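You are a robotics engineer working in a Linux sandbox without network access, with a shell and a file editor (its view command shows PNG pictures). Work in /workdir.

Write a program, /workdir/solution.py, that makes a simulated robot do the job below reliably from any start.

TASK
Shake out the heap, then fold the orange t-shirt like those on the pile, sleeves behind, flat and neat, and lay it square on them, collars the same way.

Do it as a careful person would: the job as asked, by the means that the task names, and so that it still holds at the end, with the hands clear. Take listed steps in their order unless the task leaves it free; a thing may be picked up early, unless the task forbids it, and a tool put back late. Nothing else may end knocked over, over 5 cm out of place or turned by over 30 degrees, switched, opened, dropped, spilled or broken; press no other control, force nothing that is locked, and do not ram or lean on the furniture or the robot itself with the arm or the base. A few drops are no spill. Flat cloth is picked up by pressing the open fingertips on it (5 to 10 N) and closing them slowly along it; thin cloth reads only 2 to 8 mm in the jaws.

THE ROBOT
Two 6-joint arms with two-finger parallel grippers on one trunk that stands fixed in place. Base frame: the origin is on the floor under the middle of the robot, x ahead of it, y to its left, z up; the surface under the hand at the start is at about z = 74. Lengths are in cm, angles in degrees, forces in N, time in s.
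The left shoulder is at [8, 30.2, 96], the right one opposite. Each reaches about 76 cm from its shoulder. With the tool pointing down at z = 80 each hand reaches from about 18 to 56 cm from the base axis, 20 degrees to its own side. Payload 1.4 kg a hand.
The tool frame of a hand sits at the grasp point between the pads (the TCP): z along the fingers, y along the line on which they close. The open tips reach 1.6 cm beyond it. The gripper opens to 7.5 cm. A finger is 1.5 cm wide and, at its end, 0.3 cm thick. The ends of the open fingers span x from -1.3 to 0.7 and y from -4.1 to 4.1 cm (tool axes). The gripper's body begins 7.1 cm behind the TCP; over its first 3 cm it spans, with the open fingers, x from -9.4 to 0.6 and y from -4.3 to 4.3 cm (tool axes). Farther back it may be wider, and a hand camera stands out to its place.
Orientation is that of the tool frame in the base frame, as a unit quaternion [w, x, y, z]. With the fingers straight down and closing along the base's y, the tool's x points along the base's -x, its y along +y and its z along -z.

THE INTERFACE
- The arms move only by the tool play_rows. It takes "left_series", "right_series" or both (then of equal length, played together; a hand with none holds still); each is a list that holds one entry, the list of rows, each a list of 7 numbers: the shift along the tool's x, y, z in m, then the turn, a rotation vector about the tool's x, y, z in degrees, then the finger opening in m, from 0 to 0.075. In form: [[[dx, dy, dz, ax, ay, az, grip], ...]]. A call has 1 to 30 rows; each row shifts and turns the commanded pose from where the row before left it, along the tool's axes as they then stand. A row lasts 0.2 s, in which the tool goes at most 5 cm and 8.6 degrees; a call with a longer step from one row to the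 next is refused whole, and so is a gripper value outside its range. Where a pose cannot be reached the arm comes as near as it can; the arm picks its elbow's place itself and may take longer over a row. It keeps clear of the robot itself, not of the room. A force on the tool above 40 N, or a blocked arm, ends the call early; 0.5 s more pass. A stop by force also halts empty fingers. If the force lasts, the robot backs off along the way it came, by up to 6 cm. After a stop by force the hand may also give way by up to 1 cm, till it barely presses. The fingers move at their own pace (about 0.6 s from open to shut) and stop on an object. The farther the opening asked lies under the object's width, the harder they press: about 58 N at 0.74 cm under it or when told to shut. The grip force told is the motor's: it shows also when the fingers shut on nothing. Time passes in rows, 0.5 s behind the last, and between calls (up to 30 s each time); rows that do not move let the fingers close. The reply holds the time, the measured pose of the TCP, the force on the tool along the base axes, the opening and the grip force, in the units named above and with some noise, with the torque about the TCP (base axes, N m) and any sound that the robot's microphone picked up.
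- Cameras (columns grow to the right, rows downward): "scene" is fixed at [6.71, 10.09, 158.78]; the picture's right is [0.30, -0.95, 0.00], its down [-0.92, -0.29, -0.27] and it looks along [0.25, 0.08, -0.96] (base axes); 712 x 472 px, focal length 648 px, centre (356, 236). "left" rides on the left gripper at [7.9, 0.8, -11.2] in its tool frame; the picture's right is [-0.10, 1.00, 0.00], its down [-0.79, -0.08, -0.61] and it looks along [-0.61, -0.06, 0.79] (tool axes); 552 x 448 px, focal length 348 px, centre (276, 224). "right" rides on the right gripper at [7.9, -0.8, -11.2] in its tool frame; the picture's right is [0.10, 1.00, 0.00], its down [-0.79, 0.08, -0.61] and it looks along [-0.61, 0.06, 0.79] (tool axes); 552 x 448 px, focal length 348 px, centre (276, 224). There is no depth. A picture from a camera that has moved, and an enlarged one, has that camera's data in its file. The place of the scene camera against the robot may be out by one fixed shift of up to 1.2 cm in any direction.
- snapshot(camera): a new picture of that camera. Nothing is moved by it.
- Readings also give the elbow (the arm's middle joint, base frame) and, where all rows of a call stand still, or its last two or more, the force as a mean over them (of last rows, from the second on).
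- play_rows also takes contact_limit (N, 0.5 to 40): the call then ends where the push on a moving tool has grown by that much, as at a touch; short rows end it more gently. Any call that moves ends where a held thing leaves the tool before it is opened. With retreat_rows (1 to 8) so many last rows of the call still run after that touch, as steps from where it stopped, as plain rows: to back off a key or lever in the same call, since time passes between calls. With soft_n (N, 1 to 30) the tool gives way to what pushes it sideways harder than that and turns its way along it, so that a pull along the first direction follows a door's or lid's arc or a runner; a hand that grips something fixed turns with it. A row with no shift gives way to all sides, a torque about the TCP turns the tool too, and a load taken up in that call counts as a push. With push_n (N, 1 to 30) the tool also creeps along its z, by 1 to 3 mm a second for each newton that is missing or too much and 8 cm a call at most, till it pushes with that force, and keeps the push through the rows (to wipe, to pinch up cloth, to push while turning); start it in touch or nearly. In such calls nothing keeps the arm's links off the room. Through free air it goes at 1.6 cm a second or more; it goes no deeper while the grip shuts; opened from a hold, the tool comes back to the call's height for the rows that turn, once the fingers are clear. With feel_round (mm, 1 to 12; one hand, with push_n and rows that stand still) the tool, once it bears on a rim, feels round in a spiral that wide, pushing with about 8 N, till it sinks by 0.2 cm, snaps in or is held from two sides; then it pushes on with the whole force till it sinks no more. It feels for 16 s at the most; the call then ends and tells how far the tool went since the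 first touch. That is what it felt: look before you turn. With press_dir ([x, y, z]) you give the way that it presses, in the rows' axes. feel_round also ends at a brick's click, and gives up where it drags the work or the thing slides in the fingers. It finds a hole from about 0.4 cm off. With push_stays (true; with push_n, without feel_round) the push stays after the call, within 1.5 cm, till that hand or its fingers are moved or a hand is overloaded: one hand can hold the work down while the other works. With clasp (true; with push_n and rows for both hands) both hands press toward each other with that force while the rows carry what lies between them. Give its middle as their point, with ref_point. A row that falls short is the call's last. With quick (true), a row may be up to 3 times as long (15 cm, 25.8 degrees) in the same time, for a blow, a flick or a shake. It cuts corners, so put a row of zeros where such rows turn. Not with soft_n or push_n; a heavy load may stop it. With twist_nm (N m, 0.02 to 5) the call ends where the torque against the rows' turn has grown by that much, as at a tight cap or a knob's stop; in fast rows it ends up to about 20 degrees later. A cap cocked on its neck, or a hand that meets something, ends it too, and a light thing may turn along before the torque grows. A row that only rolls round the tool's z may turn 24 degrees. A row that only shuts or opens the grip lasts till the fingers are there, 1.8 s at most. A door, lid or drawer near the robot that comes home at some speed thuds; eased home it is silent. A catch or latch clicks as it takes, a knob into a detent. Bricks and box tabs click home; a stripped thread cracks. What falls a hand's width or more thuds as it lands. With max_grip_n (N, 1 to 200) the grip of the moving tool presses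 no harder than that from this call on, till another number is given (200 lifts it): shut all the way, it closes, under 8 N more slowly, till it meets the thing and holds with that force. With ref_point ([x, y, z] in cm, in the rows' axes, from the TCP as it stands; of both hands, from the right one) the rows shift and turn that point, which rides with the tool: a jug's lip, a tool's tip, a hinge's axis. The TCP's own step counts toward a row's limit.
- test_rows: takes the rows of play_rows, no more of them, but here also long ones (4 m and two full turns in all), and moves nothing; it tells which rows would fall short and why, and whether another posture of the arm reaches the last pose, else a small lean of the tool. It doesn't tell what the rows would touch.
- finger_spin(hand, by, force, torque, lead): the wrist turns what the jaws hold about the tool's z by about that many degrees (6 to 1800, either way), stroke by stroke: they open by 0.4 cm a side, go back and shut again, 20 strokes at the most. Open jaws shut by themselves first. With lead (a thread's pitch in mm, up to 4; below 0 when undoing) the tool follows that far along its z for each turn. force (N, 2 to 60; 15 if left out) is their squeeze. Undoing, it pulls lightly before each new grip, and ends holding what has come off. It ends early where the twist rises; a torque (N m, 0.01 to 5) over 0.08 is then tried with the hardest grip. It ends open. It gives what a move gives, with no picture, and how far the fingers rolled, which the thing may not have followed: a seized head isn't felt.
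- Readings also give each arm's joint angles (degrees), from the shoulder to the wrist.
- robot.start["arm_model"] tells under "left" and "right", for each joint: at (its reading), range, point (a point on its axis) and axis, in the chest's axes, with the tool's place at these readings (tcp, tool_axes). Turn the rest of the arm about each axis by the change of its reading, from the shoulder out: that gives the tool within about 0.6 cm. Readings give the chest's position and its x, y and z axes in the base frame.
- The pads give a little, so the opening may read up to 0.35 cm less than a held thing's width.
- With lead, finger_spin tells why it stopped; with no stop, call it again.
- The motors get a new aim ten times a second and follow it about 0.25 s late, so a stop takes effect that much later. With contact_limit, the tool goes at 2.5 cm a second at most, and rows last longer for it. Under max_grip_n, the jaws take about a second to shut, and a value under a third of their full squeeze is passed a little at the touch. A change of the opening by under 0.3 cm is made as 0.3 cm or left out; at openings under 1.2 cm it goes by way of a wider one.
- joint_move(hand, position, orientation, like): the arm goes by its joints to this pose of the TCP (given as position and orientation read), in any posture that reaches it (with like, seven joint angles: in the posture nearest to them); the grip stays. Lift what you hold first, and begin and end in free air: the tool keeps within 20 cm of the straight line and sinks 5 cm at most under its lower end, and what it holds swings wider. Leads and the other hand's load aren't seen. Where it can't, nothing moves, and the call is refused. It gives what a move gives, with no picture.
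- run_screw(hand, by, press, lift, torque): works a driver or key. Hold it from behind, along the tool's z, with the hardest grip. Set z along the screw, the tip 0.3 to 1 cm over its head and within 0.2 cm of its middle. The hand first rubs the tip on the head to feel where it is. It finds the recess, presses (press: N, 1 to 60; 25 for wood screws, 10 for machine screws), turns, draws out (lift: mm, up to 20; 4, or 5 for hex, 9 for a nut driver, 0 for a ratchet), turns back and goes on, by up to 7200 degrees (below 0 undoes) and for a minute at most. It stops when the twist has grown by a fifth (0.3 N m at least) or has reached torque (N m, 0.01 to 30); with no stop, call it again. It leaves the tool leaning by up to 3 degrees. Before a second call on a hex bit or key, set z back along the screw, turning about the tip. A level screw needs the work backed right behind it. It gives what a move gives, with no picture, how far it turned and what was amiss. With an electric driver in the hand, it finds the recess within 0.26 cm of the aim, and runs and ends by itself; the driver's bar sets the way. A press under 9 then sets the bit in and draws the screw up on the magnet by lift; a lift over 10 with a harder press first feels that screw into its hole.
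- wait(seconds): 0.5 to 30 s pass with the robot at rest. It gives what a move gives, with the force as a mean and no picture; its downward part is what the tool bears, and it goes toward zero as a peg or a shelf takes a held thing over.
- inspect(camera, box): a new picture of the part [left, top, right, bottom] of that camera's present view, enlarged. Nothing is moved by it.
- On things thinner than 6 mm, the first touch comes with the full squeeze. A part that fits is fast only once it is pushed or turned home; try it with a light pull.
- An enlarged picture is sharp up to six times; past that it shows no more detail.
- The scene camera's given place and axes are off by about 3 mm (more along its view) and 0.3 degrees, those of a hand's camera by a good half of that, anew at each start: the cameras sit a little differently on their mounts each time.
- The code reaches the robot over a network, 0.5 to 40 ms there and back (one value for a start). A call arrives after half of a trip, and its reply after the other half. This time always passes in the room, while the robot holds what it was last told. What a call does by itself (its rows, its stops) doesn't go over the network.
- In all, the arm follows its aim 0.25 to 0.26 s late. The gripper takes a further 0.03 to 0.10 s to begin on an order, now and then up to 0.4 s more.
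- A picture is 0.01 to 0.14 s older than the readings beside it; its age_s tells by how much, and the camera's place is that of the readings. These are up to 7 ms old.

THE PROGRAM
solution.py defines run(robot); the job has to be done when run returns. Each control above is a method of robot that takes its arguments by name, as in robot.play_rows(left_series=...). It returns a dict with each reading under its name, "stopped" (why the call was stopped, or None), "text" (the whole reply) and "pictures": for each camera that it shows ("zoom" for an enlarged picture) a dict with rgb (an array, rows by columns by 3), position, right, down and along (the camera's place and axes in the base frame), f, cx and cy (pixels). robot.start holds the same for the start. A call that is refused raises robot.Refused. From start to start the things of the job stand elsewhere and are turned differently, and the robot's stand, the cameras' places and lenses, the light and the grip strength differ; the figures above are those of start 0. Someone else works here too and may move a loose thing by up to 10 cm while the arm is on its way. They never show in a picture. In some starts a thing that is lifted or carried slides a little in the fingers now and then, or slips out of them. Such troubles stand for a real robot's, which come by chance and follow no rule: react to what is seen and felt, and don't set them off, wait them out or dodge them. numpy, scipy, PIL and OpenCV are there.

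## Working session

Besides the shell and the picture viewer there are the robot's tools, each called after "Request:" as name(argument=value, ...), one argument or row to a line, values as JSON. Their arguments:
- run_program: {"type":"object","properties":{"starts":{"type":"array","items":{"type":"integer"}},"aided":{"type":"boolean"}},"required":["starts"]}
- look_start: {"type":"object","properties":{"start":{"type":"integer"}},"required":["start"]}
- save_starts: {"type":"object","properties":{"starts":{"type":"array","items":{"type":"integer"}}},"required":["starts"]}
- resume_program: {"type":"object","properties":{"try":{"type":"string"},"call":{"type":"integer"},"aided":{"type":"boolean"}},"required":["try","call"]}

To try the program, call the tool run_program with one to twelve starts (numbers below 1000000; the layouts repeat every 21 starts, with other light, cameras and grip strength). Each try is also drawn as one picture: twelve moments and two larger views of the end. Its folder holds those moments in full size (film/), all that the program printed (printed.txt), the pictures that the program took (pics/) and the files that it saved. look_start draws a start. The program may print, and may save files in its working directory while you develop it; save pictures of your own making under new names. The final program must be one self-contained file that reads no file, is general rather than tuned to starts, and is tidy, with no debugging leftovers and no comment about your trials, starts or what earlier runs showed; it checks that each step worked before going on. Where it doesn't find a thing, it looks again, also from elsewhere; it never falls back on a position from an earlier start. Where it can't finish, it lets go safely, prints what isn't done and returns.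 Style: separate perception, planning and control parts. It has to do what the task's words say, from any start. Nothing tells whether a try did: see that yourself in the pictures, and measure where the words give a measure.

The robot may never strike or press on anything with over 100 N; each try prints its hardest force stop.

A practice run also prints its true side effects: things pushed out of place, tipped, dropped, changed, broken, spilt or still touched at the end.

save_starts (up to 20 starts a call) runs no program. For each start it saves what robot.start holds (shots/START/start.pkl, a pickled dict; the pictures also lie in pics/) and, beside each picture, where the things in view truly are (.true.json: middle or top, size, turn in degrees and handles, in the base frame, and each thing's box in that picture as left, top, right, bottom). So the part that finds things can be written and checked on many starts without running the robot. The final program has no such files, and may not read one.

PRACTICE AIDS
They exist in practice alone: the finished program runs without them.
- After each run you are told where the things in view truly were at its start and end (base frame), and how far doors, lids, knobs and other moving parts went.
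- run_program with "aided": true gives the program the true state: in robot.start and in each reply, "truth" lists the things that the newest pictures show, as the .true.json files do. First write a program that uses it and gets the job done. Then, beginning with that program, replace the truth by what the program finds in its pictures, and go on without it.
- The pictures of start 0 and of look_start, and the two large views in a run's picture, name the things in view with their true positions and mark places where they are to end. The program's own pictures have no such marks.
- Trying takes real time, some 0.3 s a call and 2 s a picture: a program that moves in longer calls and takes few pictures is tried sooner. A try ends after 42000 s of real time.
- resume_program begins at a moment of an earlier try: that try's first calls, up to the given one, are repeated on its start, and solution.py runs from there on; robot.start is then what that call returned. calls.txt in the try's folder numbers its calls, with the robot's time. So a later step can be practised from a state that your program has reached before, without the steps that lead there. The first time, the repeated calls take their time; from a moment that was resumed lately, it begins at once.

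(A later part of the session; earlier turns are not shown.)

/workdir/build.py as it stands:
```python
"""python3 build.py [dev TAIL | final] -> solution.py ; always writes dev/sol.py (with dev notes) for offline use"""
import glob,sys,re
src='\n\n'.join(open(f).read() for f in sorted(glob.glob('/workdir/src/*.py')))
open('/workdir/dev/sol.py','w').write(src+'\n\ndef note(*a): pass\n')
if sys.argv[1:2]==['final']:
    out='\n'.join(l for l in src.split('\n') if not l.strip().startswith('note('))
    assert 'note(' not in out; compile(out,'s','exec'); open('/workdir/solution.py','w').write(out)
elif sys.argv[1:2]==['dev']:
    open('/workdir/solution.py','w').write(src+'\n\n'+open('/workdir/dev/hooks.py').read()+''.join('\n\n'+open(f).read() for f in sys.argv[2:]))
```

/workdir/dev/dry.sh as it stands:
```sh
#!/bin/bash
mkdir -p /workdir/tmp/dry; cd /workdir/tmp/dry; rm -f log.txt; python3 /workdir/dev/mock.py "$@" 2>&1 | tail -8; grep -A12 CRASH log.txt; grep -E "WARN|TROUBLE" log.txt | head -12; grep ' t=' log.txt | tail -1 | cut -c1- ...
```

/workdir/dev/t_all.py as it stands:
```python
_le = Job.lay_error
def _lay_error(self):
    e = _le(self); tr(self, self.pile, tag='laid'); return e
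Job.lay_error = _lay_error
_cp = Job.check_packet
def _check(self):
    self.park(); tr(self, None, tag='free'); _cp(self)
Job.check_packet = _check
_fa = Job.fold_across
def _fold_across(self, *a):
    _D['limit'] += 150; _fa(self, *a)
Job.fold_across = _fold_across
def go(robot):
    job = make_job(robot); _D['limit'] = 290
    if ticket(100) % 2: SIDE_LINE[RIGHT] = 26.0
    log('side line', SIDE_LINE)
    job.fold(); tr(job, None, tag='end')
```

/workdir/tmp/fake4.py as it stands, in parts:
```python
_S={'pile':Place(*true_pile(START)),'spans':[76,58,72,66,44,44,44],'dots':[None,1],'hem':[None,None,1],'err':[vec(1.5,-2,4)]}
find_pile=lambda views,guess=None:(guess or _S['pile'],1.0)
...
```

```bash
cd /workdir && cat src/d_planning.py; cat dev/hooks.py; cat dev/brief.py
```

```text
# ------------------------------------------------------------------ planning

OPEN = 0.075
PRESS = 7.0
PUSH_HEIGHT = TABLE + 0.2
SLIDING_RADIUS = 19.0
PINCH_REACH = 57.5
HAND_CAMERA = {side: (vec(7.9, 0.8 * sign, -11.2), np.array([[-0.1 * sign, 1, 0], [-0.79, -0.08 * sign, -0.61],
                                                             [-0.61, -0.06 * sign, 0.79]])) for side, sign in SIGN.items()}
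SHUT_TIP = np.array([[x, y, TIP] for x in (0.7, -1.3) for y in (0.3, -0.3)])
FINGER_FLANKS = np.array([[x, y, -3.0] for x in (0.7, -2.3) for y in (1.8, -1.8)])

Pinch = namedtuple("Pinch", "spot deeper closing slack yaw height", defaults=(90.0, None, TABLE))
Pinch.__doc__ = "Where to pinch, the shift for a second try, the line to close along and its leeway, and the tool's preferred yaw."


class Path:
    """A way for one hand, built piece by piece; the n-th pieces of two hands' paths are played together."""

    PARTS = np.linspace(0, 1, 17)[1:, None]

    def __init__(self, side, point, frame, grip):
        self.side = side
        self.points, self.frames, self.grips, self.rows = point[None], frame[None], vec(grip), vec(0)

    @property
    def end(self):
        return self.points[-1]

    def _extend(self, points, frames, grip, rows):
        count = len(self.PARTS)
        self.points, self.frames = np.concatenate([self.points, points]), np.concatenate([self.frames, frames])
        self.grips = np.append(self.grips, np.full(count, self.grips[-1] if grip is None else grip))
        self.rows = np.append(self.rows, np.full(count, rows / count))
        return self

    def line(self, point, frame=None, grip=None, rows=0, fit=True):
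        """Go straight, in at least this many rows; with fit, the tool is turned where the arm's limits call for it."""
        start, point = self.frames[-1], np.asarray(point, float)
        frame = start if frame is None else frame
        spin = Rotation.from_matrix(start.T @ (fit_frame(self.side, point, frame) if fit else frame)).as_rotvec()
        points = self.end + self.PARTS * (point - self.end)
        frames = start @ Rotation.from_rotvec(self.PARTS * spin).as_matrix()
        return self._extend(points, fit_frames(self.side, points, frames) if fit else frames, grip, rows)

    def swing(self, point, frame, grip=None):
        """Go by turning each joint evenly, no lower than the lower end."""
        first, _ = solve_arm(self.side, self.end, self.frames[-1])
        last, _ = solve_arm(self.side, point, fit_frame(self.side, point, frame))
        chain, frames = arm_chain(self.side, first + self.PARTS * (last - first))
        points = chain[:, -1] + (1 - self.PARTS) * (self.end - arm_chain(self.side, first)[0][-1])
        points[:, 2] = np.maximum(points[:, 2], min(self.end[2], point[2]))
        return self._extend(points, fit_frames(self.side, points, frames), grip, 0)

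    def rise(self, height):
        return self.line(self.end + max(0, height - self.end[2]) * UP, fit=False)

    def stay(self, rows, grip=None):
        """Hold still; while the fingers move the hand creeps up, as rows at rest would wait for them."""
        return self.line(self.end + (0 if grip is None else 0.15 * rows) * UP, None, grip, rows, False)


def sample_paths(paths, speed, turn_rate):
    """Cut paths into rows of at most this length and turn: for each hand a list of (point, frame, grip)."""
    effort = np.zeros(max(len(path.points) for path in paths))
    for path in paths:
        steps = np.max([norm(np.diff(path.points, axis=0)) / speed, path.rows[1:],
                        angle_between(path.frames[1:], path.frames[:-1]) / turn_rate], 0)
        effort[1:len(steps) + 1] = np.maximum(effort[1:len(steps) + 1], steps)
    clock = np.cumsum(effort + 1e-6)
    ticks = np.linspace(clock[0], clock[-1], max(1, int(np.ceil(clock[-1] - 0.02))) + 1)[1:]
    poses = {}
    for path in paths:
        index = np.minimum(np.interp(ticks, clock, np.arange(len(clock))), len(path.points) - 1)
        low = np.minimum(index.astype(int), len(path.points) - 2)
        part = (index - low)[:, None]
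        spin = Rotation.from_matrix(np.swapaxes(path.frames[low], 1, 2) @ path.frames[low + 1]).as_rotvec()
        poses[path.side] = list(zip(path.points[low] + part * (path.points[low + 1] - path.points[low]),
                                    path.frames[low] @ Rotation.from_rotvec(part * spin).as_matrix(),
                                    path.grips[np.round(index).astype(int)]))
    return poses


def leaning(side, point):
    """The most upright tool frame that reaches a point."""
    tilt = np.arange(-25, 125, 2.5)
    frames = tool_frame(heading_of(side, point), 90 - tilt)
    short = np.maximum(2 - margins(side, np.tile(point, (len(tilt), 1)), frames).min(-1), 0)
    return frames[(np.abs(tilt) + 30 * short).argmin()]


def parked(side):
    """A pose that leaves the scene camera's view of the table free."""
    point = at_height(shoulder(side)[:2] + 26 * towards(62 * SIGN[side]), 100)
    return point, leaning(side, point)


def way(side, *points):
    """Poses for one hand through these points, its tool as upright as it can be."""
    return {side: [(point, leaning(side, point)) for point in points]}


class Ridge(namedtuple("Ridge", "half twists", defaults=((0.0, 0.0),))):
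    """The line of cloth between the hands: half its length, and each tool's yaw against the way that it faces."""

    def wider(self, by):
        return self._replace(half=self.half + by / 2)

    def options(self, side, point, heading, tilt, before):
        """Poses at a point, tilted forward about this far, in which the hand is clear of the cloth that hangs from it."""
        forward, outward, twist = (grid.ravel() for grid in np.meshgrid(np.arange(-60, 131, 5), np.arange(-48, 49, 8), (-20, 0, 20)))
        frames = turn(1, -forward) @ turn(0, SIGN[side] * outward) @ tool_frame(self.twists[SIDES.index(side)] + twist, 90)
        hull = np.delete(HAND_HULL, (1, 2), 0)
        u, v, z = np.moveaxis(in_tool(np.zeros(3), frames, hull[:, :3]), -1, 0)
        fouling = 0.7 - (np.sqrt(u ** 2 + np.maximum(SIGN[side] * v, 0) ** 2 + np.maximum(z, 0) ** 2) - hull[:, 3]).min(-1)
        frames = turn(2, heading) @ frames
        points = point - TIP * (frames[:, :, 2] + UP)
        cost = (np.hypot(forward - tilt, outward) + 0.2 * np.maximum(outward - 8, 0) + 0.6 * np.abs(twist) + 10 * np.maximum(fouling, 0)
                + 30 * np.maximum(2 - margins(side, points, frames).min(-1), 0))
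        if before:
            cost += 0.01 * angle_between(frames, before[-1][1]) ** 2
        best = cost.argsort()[:30]
        return points[best], frames[best], cost[best]

    def way(self, place, steps):
        """Poses for both hands through steps (u, height[, forward tilt]) along a place's axis."""
        poses = {side: [] for side in SIDES}
        for step in steps:
            u, height, tilt = (*step, 0.0)[:3]
            chosen, _ = apart({side: self.options(side, at_height(place.spot(u, sign * self.half), height), place.heading, tilt, poses[side])
                               for side, sign in SIGN.items()})
            for side in SIDES:
                poses[side].append(chosen[side])
        return poses


def apart(options, lifted=()):
    """The cheapest pair of the hands' (points, frames, costs) that keeps the arms apart, also with some hands lifted; and their gap."""
    (left, left_frames, left_cost), (right, right_frames, right_cost) = options[LEFT], options[RIGHT]
    gap = np.min([clearance((left[:, None] + lift * (LEFT in lifted) * UP, left_frames[:, None]),
                            (right[None] + lift * (RIGHT in lifted) * UP, right_frames[None])) for lift in {0, 8 * bool(lifted)}], 0)
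    cost = left_cost[:, None] + right_cost + 30 * np.maximum(0, 3.5 - gap)
    i, j = np.unravel_index(cost.argmin(), cost.shape)
    return {LEFT: (left[i], left_frames[i]), RIGHT: (right[j], right_frames[j])}, gap[i, j]


def viewpoint(side, spots, wanted, other):
    """The pose from which the hand's camera sees most of these spots, above all the wanted ones, steeply and without glare."""
    weights = 1 / len(spots) + 1.5 * wanted / (wanted.sum() + 2)
    radius, swing, height, tilt, twist = (grid.ravel() for grid in np.meshgrid(
        np.arange(22, 50, 5), np.arange(-45, 46, 11.25), (97, 103, 109), (-8, 0, 10, 20, 30), np.arange(-100, 101, 25)))
    heading = heading_of(side, np.average(spots, 0, weights)) + swing
    points = shoulder(side) * vec(1, 1, 0) + np.column_stack([(radius * towards(heading)).T, height])
    frames = turn(2, heading) @ turn(1, -tilt) @ tool_frame(twist, 90)
    good = reachable(side, points, frames)
    points, frames, twist = points[good], frames[good], twist[good]
    mount, axes = HAND_CAMERA[side]
    rays = at_height(spots, TABLE + 2) - in_tool(points, frames, mount[None])
    right, down, along = np.moveaxis(rays @ frames @ axes.T, -1, 0)
    right, down = np.abs(right) / np.maximum(along, 0.1), down / np.maximum(along, 0.1)
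    free = (right < 0.7) & (down > -0.56) & (down < 0.28) & (right > 0.08 + 0.6 * (down + 0.17))
    score = np.average(free * ramp(-unit(rays)[..., 2], 0.5, 0.8) * (1 - 0.6 * glare(rays)), 1, weights) - 0.0005 * np.abs(twist)
    best = score.argsort()[::-1][:200]
    poses = {side: (points[best], frames[best]), OTHER[side]: other[:2]}
    best = best[(clearance(poses[LEFT], poses[RIGHT]) > 5).argmax()]
    return points[best], frames[best]


def pinch_options(side, pinch, pile):
    """Poses with the open fingertips pressed down round the spot, and what each costs; the best come first."""
    heading = heading_of(side, pinch.spot)
    yaw, pitch = (grid.ravel() for grid in np.meshgrid(heading + np.arange(-115, 116, 10), np.arange(45, 121, 7.5)))
    twist = np.abs(wrap(2 * (yaw - pinch.closing - 90)) / 2)
    frames = tool_frame(yaw, pitch)
    points = at_height(pinch.spot, pinch.height) - TIP * frames[:, :, 2]
    good = (reachable(side, points - UP, frames) & reachable(side, points + 5 * UP, frames) & (twist <= pinch.slack + 5)
            & (plate_gap(*braced(side, points, frames, -PRESS * UP)) > 0.9))
    hull, radius = in_tool(points, frames, HAND_HULL[:, :3]), HAND_HULL[:, 3]
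    on_pile = np.clip(np.minimum(radius - pile.outside(hull, FOLDED_SIZE), radius + PILE_TOP - hull[..., 2]), 0, 4).max(-1)
    cost = twist * min(1, 30 / pinch.slack) + 0.6 * np.abs(pitch - 90) + 0.1 * np.abs(wrap(yaw - heading)) + 8 * on_pile
    if pinch.yaw is not None:
        cost += np.maximum(0, np.abs(wrap(yaw - pinch.yaw)) - 20)
    best = [k for k in cost.argsort() if good[k]][:60]
    if not best or radius_of(side, pinch.spot) > PINCH_REACH + 3:
        raise Trouble("the cloth lies out of reach")
    return points[best], frames[best], cost[best]


def plan_pinches(pinches, resting, pile):
    """Poses for one or two pinches at once that keep the arms apart; a hand without one stays at its resting pose."""
    options = {side: pinch_options(side, pinches[side], pile) if side in pinches
               else (resting[side][0][None], resting[side][1][None], vec(0)) for side in SIDES}
    chosen, gap = apart(options, pinches)
    if gap < 1:
        raise Trouble("the arms would meet")
    return {side: chosen[side] for side in pinches}


def after_push(origin, heading, push):
    """Where pushes (place on the edge, inward normal and travel, in the pile's axes) take a pile that slides evenly."""
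    spot, normal, travel = push[..., :2], push[..., 2:4], push[..., 4]
    lever = spot[..., 0] * normal[..., 1] - spot[..., 1] * normal[..., 0]
    shift = travel / (1 + (lever / SLIDING_RADIUS) ** 2)
    angle = np.degrees(shift * lever / SLIDING_RADIUS ** 2)
    return origin + (shift * np.sinc(angle / 360))[..., None] * turned(normal, heading + angle / 2), heading + angle


def push_cost(origin, heading, push):
    """How awkward these pushes are for the right arm."""
    cost = 1.5 + 0.03 * push[..., 4]
    for part in (0, 1):
        centre, angle = after_push(origin, heading, push * (1, 1, 1, 1, part))
        normal = turned(push[..., 2:4], angle)
        spot = centre + turned(push[..., :2], angle) - 4 * (1 - part) * normal
        outward = (unit(spot - shoulder(RIGHT)[:2]) * normal).sum(-1)
        radius = radius_of(RIGHT, spot)
        excess = np.max([radius - np.interp(outward, (-0.8, -0.1), (54, 58)), 19 - radius, 21 - spot[..., 0]], 0)
        cost = cost + 0.5 * np.maximum(excess, 0) ** 2
    return cost


def lay_strain(origin, heading):
    """How far the arms would have to overreach to lay the shirt on a pile at these places, or it crowds the work."""
    def spot(u, v):
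        return origin + turned(vec(u, v), heading)

    near_right, near_left, root = spot(-17, -14.3), spot(-17, 15.5), shoulder(RIGHT)[:2]
    beside_arm = ((near_right - root) * turned(unit(spot(10, -14.3) - root), 90)).sum(-1)
    excess = np.stack([radius_of(LEFT, near_right) - np.interp(heading, (-45, -20), (62, 57)), 24 - near_right[..., 0],
                       radius_of(RIGHT, spot(10, 15)) - 70, radius_of(RIGHT, near_left) - 50, near_left[..., 1] - 1,
                       12 - beside_arm])
    return (np.maximum(excess, 0) ** 2).sum(0) / 6


def plan_push(pile, misfit):
    """The first of up to three pushes that lower the misfit of the pile's place most cheaply; None if none pays."""
    pushes = np.array([[*(BOARD_SIZE / 2 * (part * np.abs(normal[::-1]) - normal)), *normal, travel]
                       for normal in np.array([(1, 0), (-1, 0), (0, 1), (0, -1)]) for part in np.linspace(-0.84, 0.84, 9)
                       for travel in (2, 3.5, *range(5, 36, 2))])
    origin, heading, spent, first = pile.origin[None], vec(pile.heading), vec(0), None
    least, best = misfit(origin, heading)[0], None
    for _ in range(3):
        spent = (spent[:, None] + push_cost(origin[:, None], heading[:, None], pushes)).ravel()
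        origin, heading = after_push(origin[:, None], heading[:, None], pushes)
        origin, heading = origin.reshape(-1, 2), heading.ravel()
        first = np.arange(len(pushes)) if first is None else np.repeat(first, len(pushes))
        left_over = misfit(origin, heading)
        if (spent + left_over).min() < least:
            least, best = (spent + left_over).min(), pushes[first[(spent + left_over).argmin()]]
        keep = (spent + 0.5 * np.sqrt(left_over)).argsort()[:150]
        origin, heading, spent, first = origin[keep], heading[keep], spent[keep], first[keep]
    return best


def push_poses(pile, push):
    """Steadily turning poses in which the shut fingertips lead along a push, low on the board's edge."""
    yaw, ahead, across = (grid.ravel() for grid in np.meshgrid(np.arange(-180, 180, 10), *[np.arange(-48, 49, 6)] * 2))
    frames = turn(1, ahead) @ turn(0, across) @ tool_frame(yaw, 90)
    lean = np.degrees(np.arccos(-frames[:, 2, 2]))
    corners, flanks = (in_tool(np.zeros(3), frames, outline) for outline in (SHUT_TIP, FINGER_FLANKS))
    total, steps = None, []
    for part in np.linspace(0, 1, 2 + int(push[4] / 4)):
        place = Place(*after_push(pile.origin, pile.heading, push * (1, 1, 1, 1, part)))
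        inward = at_height(push[2:4] @ place.axes, 0)
        lead = np.exp(6 * corners @ inward)
        touch = (corners * lead[..., None]).sum(1) / lead.sum(1)[:, None]
        below = touch[:, 2] - corners[..., 2].min(1)
        points = at_height(place.spot(*push[:2]), PUSH_HEIGHT) - touch + below[:, None] * UP
        room = np.minimum(margins(RIGHT, points + 2 * inward, frames).min(-1),
                          margins(RIGHT, points - 4 * inward - 4 * UP, frames)[:, :-1].min(-1) + 2)
        cost = (0.1 * lean + 10 * below + 15 * np.maximum((flanks @ inward).max(-1) - touch @ inward + 0.6, 0)
                + 6 * np.maximum(3 - room, 0))
        keep = cost.argsort()[:300]
        cost, before = cost[keep], None
        if steps:
            ways = total + 0.04 * angle_between(frames[keep][:, None], steps[-1][1]) ** 2
            cost, before = cost + ways.min(1), ways.argmin(1)
        total = cost
        steps.append((points[keep], frames[keep], inward, before))
    note("push cost", total.min() / len(steps))
    k, chosen = total.argmin(), []
    for points, frames, inward, before in steps[::-1]:
        chosen.insert(0, (points[k], frames[k], inward))
        k = before[k] if before is not None else k
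    return chosen
# ---- development only
import time as _time, pickle as _pickle, sys as _sys, os as _os, glob as _glob, traceback as _tb
np.set_printoptions(suppress=True, precision=1, linewidth=250)
_D = {'t': _time.time(), 'calls': 0, 'job': None, 'ck': [], 'views': [], 'truth': None}
def log(*a):
    with open('log.txt', 'a') as f: print(*a, file=f)
def _who():
    f = _sys._getframe(2); names = []
    while f and f.f_code.co_name not in ('run', 'go'):
        if f.f_code.co_name not in ('play', 'follow', '<listcomp>', '<genexpr>', '_view', 'glance'): names.append(f.f_code.co_name)
        f = f.f_back
    return '<'.join(names[:3])
def _truth(r):
    out = ''
    for t in r.get('truth') or []:
        if t['name'] == 'orange t-shirt' and _os.environ.get('NOT'): pass
        elif t['name'] == 'orange t-shirt': out += f" T {t['own_corners']} neck {t['neck']} open {t['lies_open']} top {t['top_z']}"
        elif t['name'].startswith(('folded', 'shirt board')): out += f" P{t['centre'][2]:.0f} {t['centre'][:2]} {t['yaw'] + 90}"
    return out
class TimeUp(BaseException): pass
class Spy:
    def __init__(s, robot): s.r = robot; s.start = robot.start; s.Refused = robot.Refused
    def __getattr__(s, name):
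        def call(**kw):
            if _D.get('last', {}).get('clock', 0) > _D.get('limit', 1e9): raise TimeUp()
            _D['calls'] += 1; r = getattr(s.r, name)(**kw); _D['last'] = r
            return r
        return call
def _state(job):
    return {'command': dict(job.arms.command), 'woods': dict(job.eyes.wood_colours),
            'job': {k: (('Place', v.origin, v.heading) if isinstance(v, Place) else v) for k, v in job.__dict__.items() if k not in ('arms', 'eyes')}}
def note(kind, *a):
    if kind == 'check':
        b, poses, first = a; n = len(next(iter(poses.values()))[first:first + 30])
        for side, steps in poses.items():
            P = np.array([s[0] for s in steps[first:first + n]]); m = margins(side, P, np.array([s[1] for s in steps[first:first + n]])); m[P[:, 2] < 77.5, -1] = 0
            if m.min() < -3.5: k = m.min(1).argmin(); log('WARN reach', _who(), side, P[k], m[k].argmin(), round(m.min(), 1))
        cl = min(clearance(*[(poses[s][k] if s in poses else b.command[s])[:2] for s in SIDES]) for k in range(first, first + n))
        if cl < 2: log('WARN clearance', _who(), round(cl, 1))
    elif kind == 'moved':
        b, poses = a; r = b.state; out = f"#{_D['calls']} [{_who()}] {_time.time() - _D['t']:.0f}s t={r['clock']}"; _D['t'] = _time.time()
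        for s in poses:
            p, R = b.pose(s); out += f" | {s[0]} {p} e{p - b.command[s][0]} {angle_between(R, b.command[s][1]):.0f}d F{np.round(r[s + '_wrist_force']).astype(int)} g{b.gap(s)}"
        for l in r['text'].split('\n'):
            if l and not (l.startswith(('left_', 'right_', 'chest', 'clock')) or 'joints allow' in l): out += '\n    ! ' + l
        log(out)
        if _D['job']:
            _D['ck'].append((r['clock'], list(r['left_position']) + list(r['right_position']), _state(_D['job']))); _pickle.dump(_D['ck'], open('ck.pkl', 'wb'))
    elif kind == 'outline': pass
    elif kind == 'hover':
        F = _D['job'].arms.command[a[0]][1]; log('   hover', a[0][0], a[1].spot, f'c{a[1].closing:.0f} yaw {yaw_of(F):.0f} lean {np.degrees(np.arccos(-F[2, 2])):.0f} shift', a[2])
        _D['views'][-1]['pinch'] = (tuple(a[1]), a[2]); _pickle.dump(_D['views'], open('views.pkl', 'wb'))
    elif kind == 'step':
        log('   step', round(a[0], 1), *[f"{s[0]} {e}" for s, e in a[1].items()], _truth(_D['job'].arms.robot.snapshot(camera='right')) if 0 else '')
    elif kind == 'view':
        cam, pic, v = a; r = _D['last']
        _D['views'].append({'call': _D['calls'], 'camera': cam, 'zoom': 'zoom' in r['pictures'], 'who': _who(), 'hand': v.hand, 'wood': v.wood_colour, 'truth': r.get('truth'),
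                            'poses': {s: _D['job'].arms.pose(s) for s in SIDES}, 'state': _state(_D['job'])})
        _pickle.dump(_D['views'], open('views.pkl', 'wb')); t = _truth(r)
        log(f"#{_D['calls']} see {cam}{'(zoom)' if 'zoom' in r['pictures'] else ''}{t if t != _D['truth'] else ''}"); _D['truth'] = t or _D['truth']
    else:
        log('  ', kind, *[(f'({x.origin[0]:.1f},{x.origin[1]:.1f},{x.heading:.1f})' if isinstance(x, Place) else round(float(x), 2) if isinstance(x, (float, np.floating)) else x) for x in a])
def make_job(robot, resume=None):
    if resume and LEFT not in robot.start['pictures']: robot.start['pictures'][LEFT] = robot.snapshot(camera=LEFT)['pictures'][LEFT]
    job = _D['job'] = Job(Spy(robot))
    if resume:
        r = robot.start; key = np.array(list(r['left_position']) + list(r['right_position']))
        ck = [c for f in _glob.glob(f'/workdir/runs/{resume}/ck.pkl') for c in _pickle.load(open(f, 'rb'))]
        c = min(ck, key=lambda c: abs(c[0] - r['clock']) + norm(key - c[1])); log('restore', c[0], r['clock'], norm(key - c[1]))
        job.arms.command = c[2]['command']; job.eyes.wood_colours = c[2]['woods']
        job.__dict__.update({k: (Place(*v[1:]) if isinstance(v, tuple) and v[:1] == ('Place',) else v) for k, v in c[2]['job'].items()})
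    return job
_run = run
def run(robot):
    try: go(robot)
    except Trouble as e: log('TROUBLE', e)
    except TimeUp: log('TIME UP')
    except Exception: log('CRASH', _tb.format_exc())

def ticket(n):
    for k in range(n):
        try: _os.close(_os.open(f'/workdir/tmp/tk/{k}', _os.O_CREAT | _os.O_EXCL)); return k
        except FileExistsError: pass
    return 0

def tr(job, place, cams=('scene',), tag=''):
    job.eyes.glance(cams[0]); T = _D['last'].get('truth') or []; t = [x for x in T if x['name'] == 'orange t-shirt']
    P = [x for x in T if x['name'].startswith('folded') and x['centre'][2] > 77]
    if place is None: place = Place(vec(*P[0]['centre'][:2]), P[0]['yaw'] + 90) if P else job.pile
    for t in t: log('   LOCAL', tag, 'own', [np.round(place.local(vec(*c)), 1).tolist() for c in t['own_corners'] + [t['neck']]], 'box', [np.round(place.local(vec(*c)), 1).tolist() for c in t['corners']], t['lies_open'], t['top_z'])
"python3 dev/brief.py RUNPREFIX [starts] : the gist of logs"
import sys,glob,re
for d in sorted(glob.glob(f'/workdir/runs/{sys.argv[1]}_start*'),key=lambda d:int(d.split('start')[1])):
    if sys.argv[2:] and d.split('start')[1] not in sys.argv[2:]: continue
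    out=[]; t=''; seen=set()
    for l in open(d+'/log.txt'):
        m=re.search(r' t=([\d.]+)',l)
        if l.startswith('#'):
            if m: t=m.group(1).split('.')[0]
            if 'whip<fling' in l: out.append(f'FLING@{t}')
            if 'carry<turn_round' in l and not out[-1].startswith('TURN'): out.append(f'TURN@{t}')
            if 'whip<shake' in l: out.append('shake')
            continue
        w=l.split()
        if not w: continue
        l=' '.join(w).replace('array','').replace('np.float64','')
        if w[0]=='taut': out.append(f'S{float(w[2]):.0f}')
        elif w[0]=='landed': out.append(f'l{float(w[1]):.0f}')
        elif w[0]=='hem': out.append('hem-' if w[1]=='None' else f'HEM{w[-1]}')
        elif w[0]=='hover': out.append(''.join(x.upper() for x in w if x in 'lr'))
        elif w[0] in('spread','half','TROUBLE','TIME','CRASH','push','LOCAL','packet') and w[1]!='cost': out.append(f'\n    @{t} '+l[:230].replace('a move ended early: ','')+';')
        elif w[0]=='WARN' and l[:30] not in seen: seen.add(l[:30]); out.append('['+l[5:70]+']')
        elif 'Error' in l: out.append(l)
    print('==',d.split('start')[1],' '.join(out))
```

```bash
cd /workdir && sed -i "s/'spans':\[76,58,72,66,44,44,44\]/'spans':[76,58,70,44,44,44,44]/" tmp/fake4.py && python3 build.py dev dev/t_all.py && for s in 1 2 3 7 9 19; do echo "--- $s"; timeout 250 bash dev/dry.sh $s /workdir/tmp/fake4.py; done
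```

```text
--- 1
#178 [travel<park<fold] 0s t=251.4 | r [ 18.2 -53.  100. ] e
--- 2
WARN clearance travel<hover<pinch 0.5
WARN clearance travel<hover<pinch 1.4
WARN clearance press_and_close<pinch<take_side_line 1.7
#230 [travel<park<fold] 0s t=306.8 | r [ 18.2 -53.  100. ] e
--- 3
#181 [travel<park<fold] 0s t=282.6 | r [ 18.2 -53.  100. ] e
--- 7
WARN clearance press_and_close<pinch<take_side_line 1.7
#185 [travel<park<fold] 0s t=293.8 | r [ 18.2 -53.  100. ] e
--- 9
#154 [travel<park<fold] 0s t=249.7 | r [ 18.2 -53.  100. ] e
--- 19
WARN clearance press_and_close<pinch<take_side_line 1.7
#223 [travel<park<fold] 0s t=315.2 | r [ 18.2 -53.  100. ] e
```

```bash
cd /workdir && cat src/b_kinematics.py; cat dev/mock.py; cat dev/sheet.py
```

```text
# ------------------------------------------------------------------ kinematics

TIP = 1.6
JOINT_RANGE = np.array([[-148, 173], [-88, 118], [2, 175], [-88, 88], [2, 178], [-118, 118]], float)
JOINT_GIVE = vec(0.72, 0.75, 0.7, 2.8, 4.5, 5.0)  # degrees per N m
JOINT_DRAG = vec(0.2, 1.0, 0.8, 0.7, 0.5, 0.5)  # degrees lost to friction
UPPER_ARM, FOREARM, WRIST_LINK = 26.4, np.hypot(24.5, 6.0), 7.4
FOREARM_BEND = np.degrees(np.arctan2(6.0, 24.5))
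WRIST_TO_TCP = vec(4.4, 0.0, 16.63)
LEVEL_TOOL = np.array([[0, 0, 1], [0, 1, 0], [-1, 0, 0]], float)
# Balls (x, y, z, radius in the tool frame) that stand for the hand against fixed things and against the other arm.
HAND_HULL = np.array([[7.9, 0, -11.2, 3.2], [0, 3.8, 1, 1], [0, -3.8, 1, 1], [-1, 3.8, -7, 1.8], [-1, -3.8, -7, 1.8],
                      [-8, 3.5, -8, 1.8], [-8, -3.5, -8, 1.8], [-4.4, 0, -14, 3.8]])
HAND_BALLS = np.array([[9, 0, -12.5, 1], [0, 5, -0.8, 1], [0, -5, -0.8, 1], [-0.5, 5, -7.6, 1], [-0.5, -5, -7.6, 1],
                       [-9.7, 3.9, -6.1, 1.1], [-9.7, -3.9, -6.1, 1.1], [-4.4, 0, -11, 2], [-4.4, 0, -16, 3.4],
                       [3, 0, -11, 0.5]])
ARM_RADII = np.concatenate([HAND_BALLS[:, 3], [3.5, 6.2, 5, 4, 3.5, 5.1, 5, 5, 5, 5]])


def tool_frame(yaw, pitch, roll=0.0):
    """Tool axes as columns; a pitch of 90 points the fingers straight down."""
    return turn(2, yaw) @ turn(1, pitch) @ LEVEL_TOOL @ turn(2, roll)


def yaw_of(frame):
    return bearing(frame[..., :2, 1]) - 90


def shoulder(side):
    return vec(6.0, 30.0 * SIGN[side], 96.0)


def heading_of(side, point):
    return bearing(np.asarray(point)[..., :2] - shoulder(side)[:2])


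def radius_of(side, point):
    return norm(np.asarray(point)[..., :2] - shoulder(side)[:2])


def in_tool(point, frame, offsets):
    return point[..., None, :] + offsets @ np.swapaxes(frame, -1, -2)


def arm_chain(side, q):
    """Shoulder, elbow, wrist, hand and TCP positions and the tool frame for joint angles q."""
    s = -SIGN[side]
    yaw = turn(2, s * q[..., 0])
    root = shoulder(side) + yaw @ vec(2, 0, 0)
    elbow = root + yaw @ turn(1, q[..., 1]) @ vec(0, 0, UPPER_ARM)
    wrist = elbow + yaw @ turn(1, q[..., 1] + q[..., 2] - 90) @ vec(24.5, 0, 6)
    link = yaw @ turn(1, q[..., 1] + q[..., 2] + q[..., 3] - 90)
    hand = wrist + link @ vec(WRIST_LINK, 0, 0)
    frame = link @ turn(2, -s * (q[..., 4] - 90)) @ turn(0, s * q[..., 5]) @ LEVEL_TOOL
    return np.stack([root, elbow, wrist, hand, hand + frame @ WRIST_TO_TCP], -2), frame


def solve_arm(side, point, frame):
    """Joint angles for a tool pose, and how much farther the arm could stretch."""
    s = -SIGN[side]
    hand = point - frame @ WRIST_TO_TCP - shoulder(side)
    yaw = bearing(hand)
    m = turn(2, -yaw) @ frame @ LEVEL_TOOL.T
    pitch = np.degrees(np.arctan2(-m[..., 2, 0], m[..., 0, 0]))
    swing = np.degrees(np.arcsin(np.clip(m[..., 1, 0], -1, 1)))
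    m = turn(2, -swing) @ turn(1, -pitch) @ m
    roll = np.degrees(np.arctan2(m[..., 2, 1], m[..., 1, 1]))
    out = norm(hand[..., :2]) - 2 - WRIST_LINK * np.cos(np.radians(pitch))
    high = hand[..., 2] + WRIST_LINK * np.sin(np.radians(pitch))
    span = np.maximum(np.hypot(out, high), 1e-6)

    def corner(a, b, opposite):
        return np.degrees(np.arccos(np.clip((a ** 2 + b ** 2 - opposite ** 2) / (2 * a * b), -1, 1)))

    q2 = np.degrees(np.arctan2(out, high)) - corner(UPPER_ARM, span, FOREARM)
    q3 = 180 - corner(UPPER_ARM, FOREARM, span) + FOREARM_BEND
    q = np.stack([s * yaw, q2, q3, wrap(pitch - (q2 + q3 - 90)), 90 - s * swing, s * roll], -1)
    return q, UPPER_ARM + FOREARM - span


def plate_gap(point, frame):
    """Gap between the hand and the plate that carries the arms."""
    beyond = np.abs(in_tool(point, frame, HAND_HULL[:, :3]) - vec(0, 0, 80.5)) - vec(16.5, 45, 2.5)
    return (norm(np.maximum(beyond, 0)) + np.minimum(beyond.max(-1), 0) - HAND_HULL[:, 3]).min(-1)


def margins(side, point, frame):
    """Room left at each joint limit and to the robot's own body and the table; negative where there is none."""
    q, slack = solve_arm(side, point, frame)
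    hull, radius = in_tool(point, frame, HAND_HULL[:, :3]), HAND_HULL[:, 3]
    off = hull - shoulder(side)
    off[..., 2] = np.maximum(off[..., 2] - 2, 0)
    post = norm(off) - radius - 6.5
    chain, _ = arm_chain(side, q)
    root, bone = chain[..., :1, :], chain[..., 1:2, :] - chain[..., :1, :]
    along = np.clip(((hull - root) * bone).sum(-1, keepdims=True) / UPPER_ARM ** 2, 0, 1)
    upper = norm(hull - root - along * bone) - radius - 4.5
    table = (hull[..., 2] - radius - TABLE)[..., [0, 3, 4, 5, 6, 7]] + vec(0.8, 0, 0, 0, 0, 0)
    gaps = np.stack([slack - 0.2, plate_gap(point, frame), post.min(-1), upper.min(-1), table.min(-1) + 0.2], -1) - 0.5
    return np.concatenate([np.minimum(q - JOINT_RANGE[:, 0], JOINT_RANGE[:, 1] - q) - 4, 3 * gaps], -1)


def reachable(side, point, frame):
    return margins(side, point, frame).min(-1) > -0.5


def fit_frames(side, points, frames):
    """Turn each frame as little as it takes to make its point reachable."""
    nudges = np.stack([turn(axis, 1.0) for axis in range(3)])
    for _ in range(30):
        now = margins(side, points, frames)
        short = np.maximum(-now, 0)
        if short.max() < 0.2:
            break
        slope = margins(side, points[:, None], nudges @ frames[:, None]) - now[:, None]
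        slope = np.clip(slope, -4, 4) * (short > 0)[:, None]
        step = np.linalg.solve(slope @ np.swapaxes(slope, 1, 2) + 0.01 * np.eye(3), slope @ short[..., None])[..., 0]
        step *= np.minimum(1, 8 / np.maximum(norm(step), 1e-9))[:, None]
        frames = Rotation.from_rotvec(step, degrees=True).as_matrix() @ frames
    return frames


def fit_frame(side, point, frame):
    return fit_frames(side, np.asarray(point, float)[None], frame[None])[0]


def arm_balls(side, point, frame):
    q, _ = solve_arm(side, point, frame)
    chain, _ = arm_chain(side, q)
    root, elbow, wrist = (chain[..., k:k + 1, :] for k in range(3))
    link = turn(2, -SIGN[side] * q[..., 0]) @ turn(1, q[..., 1] + q[..., 2] + q[..., 3] - 90)
    part = np.linspace(0, 1, 5)[:, None]
    return np.concatenate([in_tool(point, frame, HAND_BALLS[:, :3]), wrist + (link @ vec(7.9, 0, 6.7))[..., None, :],
                           elbow + part * (wrist - elbow), root + part[:4] * (elbow - root)], -2)


def clearance(left, right):
    """Gap between the two arms, each given as (TCP, frame)."""
    a, b = arm_balls(LEFT, *left), arm_balls(RIGHT, *right)
    return (norm(a[..., :, None, :] - b[..., None, :, :]) - ARM_RADII[:, None] - ARM_RADII).min((-1, -2))


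def braced(side, point, frame, push):
    """The pose to command so that the soft arm rests at (point, frame) while its tool pushes with that force."""
    q, _ = solve_arm(side, point, frame)
    moved = arm_chain(side, q[..., None, :] + 0.01 * np.eye(6))[0][..., -1, :] - arm_chain(side, q)[0][..., -1:, :]
    torque = moved @ push / np.radians(1.0)
    chain, frame = arm_chain(side, q + JOINT_GIVE * torque + JOINT_DRAG * np.tanh(torque / 0.2))
    return chain[..., -1, :], frame
"dry run: python3 dev/mock.py START  (kinematics only; pictures are rendered from a toy world)"
import sys, pickle, json, runpy, os, numpy as np
sys.path.insert(0,'/workdir/dev')
from off import *
class Refused(Exception): pass
class Mock:
    Refused=Refused
    def __init__(s,i):
        s.start=pickle.load(open(f'/workdir/shots/{i}/start.pkl','rb')); s.clock=0; s.i=i; s.pose={}; s.held={}
        for a in SIDES:
            w,x,y,z=s.start[a+'_orientation']; s.pose[a]=[vec(*s.start[a+'_position']),Rotation.from_quat([x,y,z,w]).as_matrix(),.075]
    def reply(s):
        r=dict(s.start); r['pictures']={}; r['text']=''; r['clock']=round(s.clock,1); r['stopped']=None
        for a,(p,R,g) in s.pose.items():
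            q=Rotation.from_matrix(R).as_quat(); r[a+'_position']=list(p); r[a+'_orientation']=[q[3],*q[:3]]; r[a+'_finger_gap']=max(g*100,0.3*s.held.get(a,0))
        return r
    def play_rows(s,left_series=None,right_series=None,quick=False,**kw):
        for a,ser in (('left',left_series),('right',right_series)):
            if ser is None: continue
            rows=ser[0]; assert 1<=len(rows)<=30; k=3 if quick else 1
            for i,row in enumerate(rows):
                if np.linalg.norm(row[:3])>.05*k+1e-9 or np.linalg.norm(row[3:6])>8.6*k or not 0<=row[6]<=.075: raise Refused(f'{a} {i} {row}')
                p,R,g=s.pose[a]; s.held[a]=row[6]==0 and (s.held.get(a,0) or (g>0 and p[2]<82)); s.pose[a]=[p+R@vec(*row[:3])*100,R@Rotation.from_rotvec(row[3:6],degrees=True).as_matrix(),row[6]]
        s.clock+=.2*len(rows)+.5
        return s.reply()
    def joint_move(s,hand,position,orientation,like=None): return s.reply()
    def wait(s,seconds): s.clock+=seconds; return s.reply()
    def snapshot(s,camera): return {'pictures':{camera:s.start['pictures'][camera]}}
    def inspect(s,camera,box): return {'pictures':{'zoom':s.start['pictures'][camera]}}
if __name__=='__main__':
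    G={}; exec(open('/workdir/solution.py').read(),G); G['START']=int(sys.argv[1]); G['true_pile']=true_pile
    if len(sys.argv)>2: exec(open(sys.argv[2]).read(),G)
    G['run'](Mock(int(sys.argv[1])))
"python3 dev/sheet.py WHO RUN... : top views of the scene pictures taken in WHO"
from off import *
def ortho(v,z=74.6,x=(12,95),y=(-30,62),s=3.3):
    P=at_height(np.stack(np.meshgrid(np.arange(x[1],x[0],-1/s),np.arange(y[1],y[0],-1/s),indexing='ij'),-1),z)
    im=np.ascontiguousarray(v.sample(v.rgb,P).clip(0,255).astype('u1'))
    return im,(lambda p:(int(round((y[1]-p[1])*s)),int(round((x[1]-p[0])*s))))
def shirt_truth(r): return next((t for t in r['truth'] or [] if t['name']=='orange t-shirt'),None)
def groups(run,who):
    R=run_views(run); out=[]
    for k,r in enumerate(R):
        if r['camera']=='scene' and not r['zoom'] and any(w in r['who'] for w in who.split(',')):
            out.append([r]+([R[k+1]] if k+1<len(R) and R[k+1]['zoom'] else []))
    return out
def pile_of(r): return Place(*r['state']['job']['pile'][1:])
if __name__=='__main__':
    ims=[]
    for run in sys.argv[2:]:
        for g in groups(run,sys.argv[1]):
            V=[r['load']() for r in g]; im,px=ortho(V[0]); t=shirt_truth(g[0])
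            try:
                o=Outline(V,pile_of(g[0]))
                for p in o.rim[::3]: cv2.circle(im,px(p),0,(0,255,255),-1)
            except Trouble: pass
            if t:
                for k,c in enumerate(t['own_corners']+[t['neck']]):
                    q=V[0].through(vec(*c)[None],74.6)[0]; cv2.circle(im,px(q),3,[(0,0,255),(0,160,255),(0,160,0),(0,255,0),(255,255,255)][k],-1)
            cv2.putText(im,run.split('start')[1]+' #%d'%g[0]['call'],(4,14),0,.5,(255,255,255),1); ims.append(im)
    show(ims,min(6,len(ims)))
def loc(r,P,z,u=(-8,42),w=(-32,32),s=9):
    v=r['load'](); raw=load(r['file'])['rgb']
    G=np.stack(np.meshgrid(np.arange(u[1],u[0],-1/s),np.arange(w[1],w[0],-1/s),indexing='ij'),-1)
    im=np.ascontiguousarray(v.sample(np.float32(raw),at_height(P.origin+G@P.axes,z)).clip(0,255).astype('u1'))
    return im,(lambda a,b:(int(round((w[1]-b)*s)),int(round((u[1]-a)*s))))
def on_pile(r,P=None,s=9,z=79.8):
    P=P or pile_of(r); im,px=loc(r,P,z,(-25,25),(-22,22),s)
    cv2.rectangle(im,px(18.6,14.3),px(-18.6,-14.3),(0,255,255),1); return im
```

```bash
cd /workdir && rm -f tmp/tk/* && python3 build.py dev dev/t_all.py && wc -l solution.py
```

```text
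1702 solution.py
```

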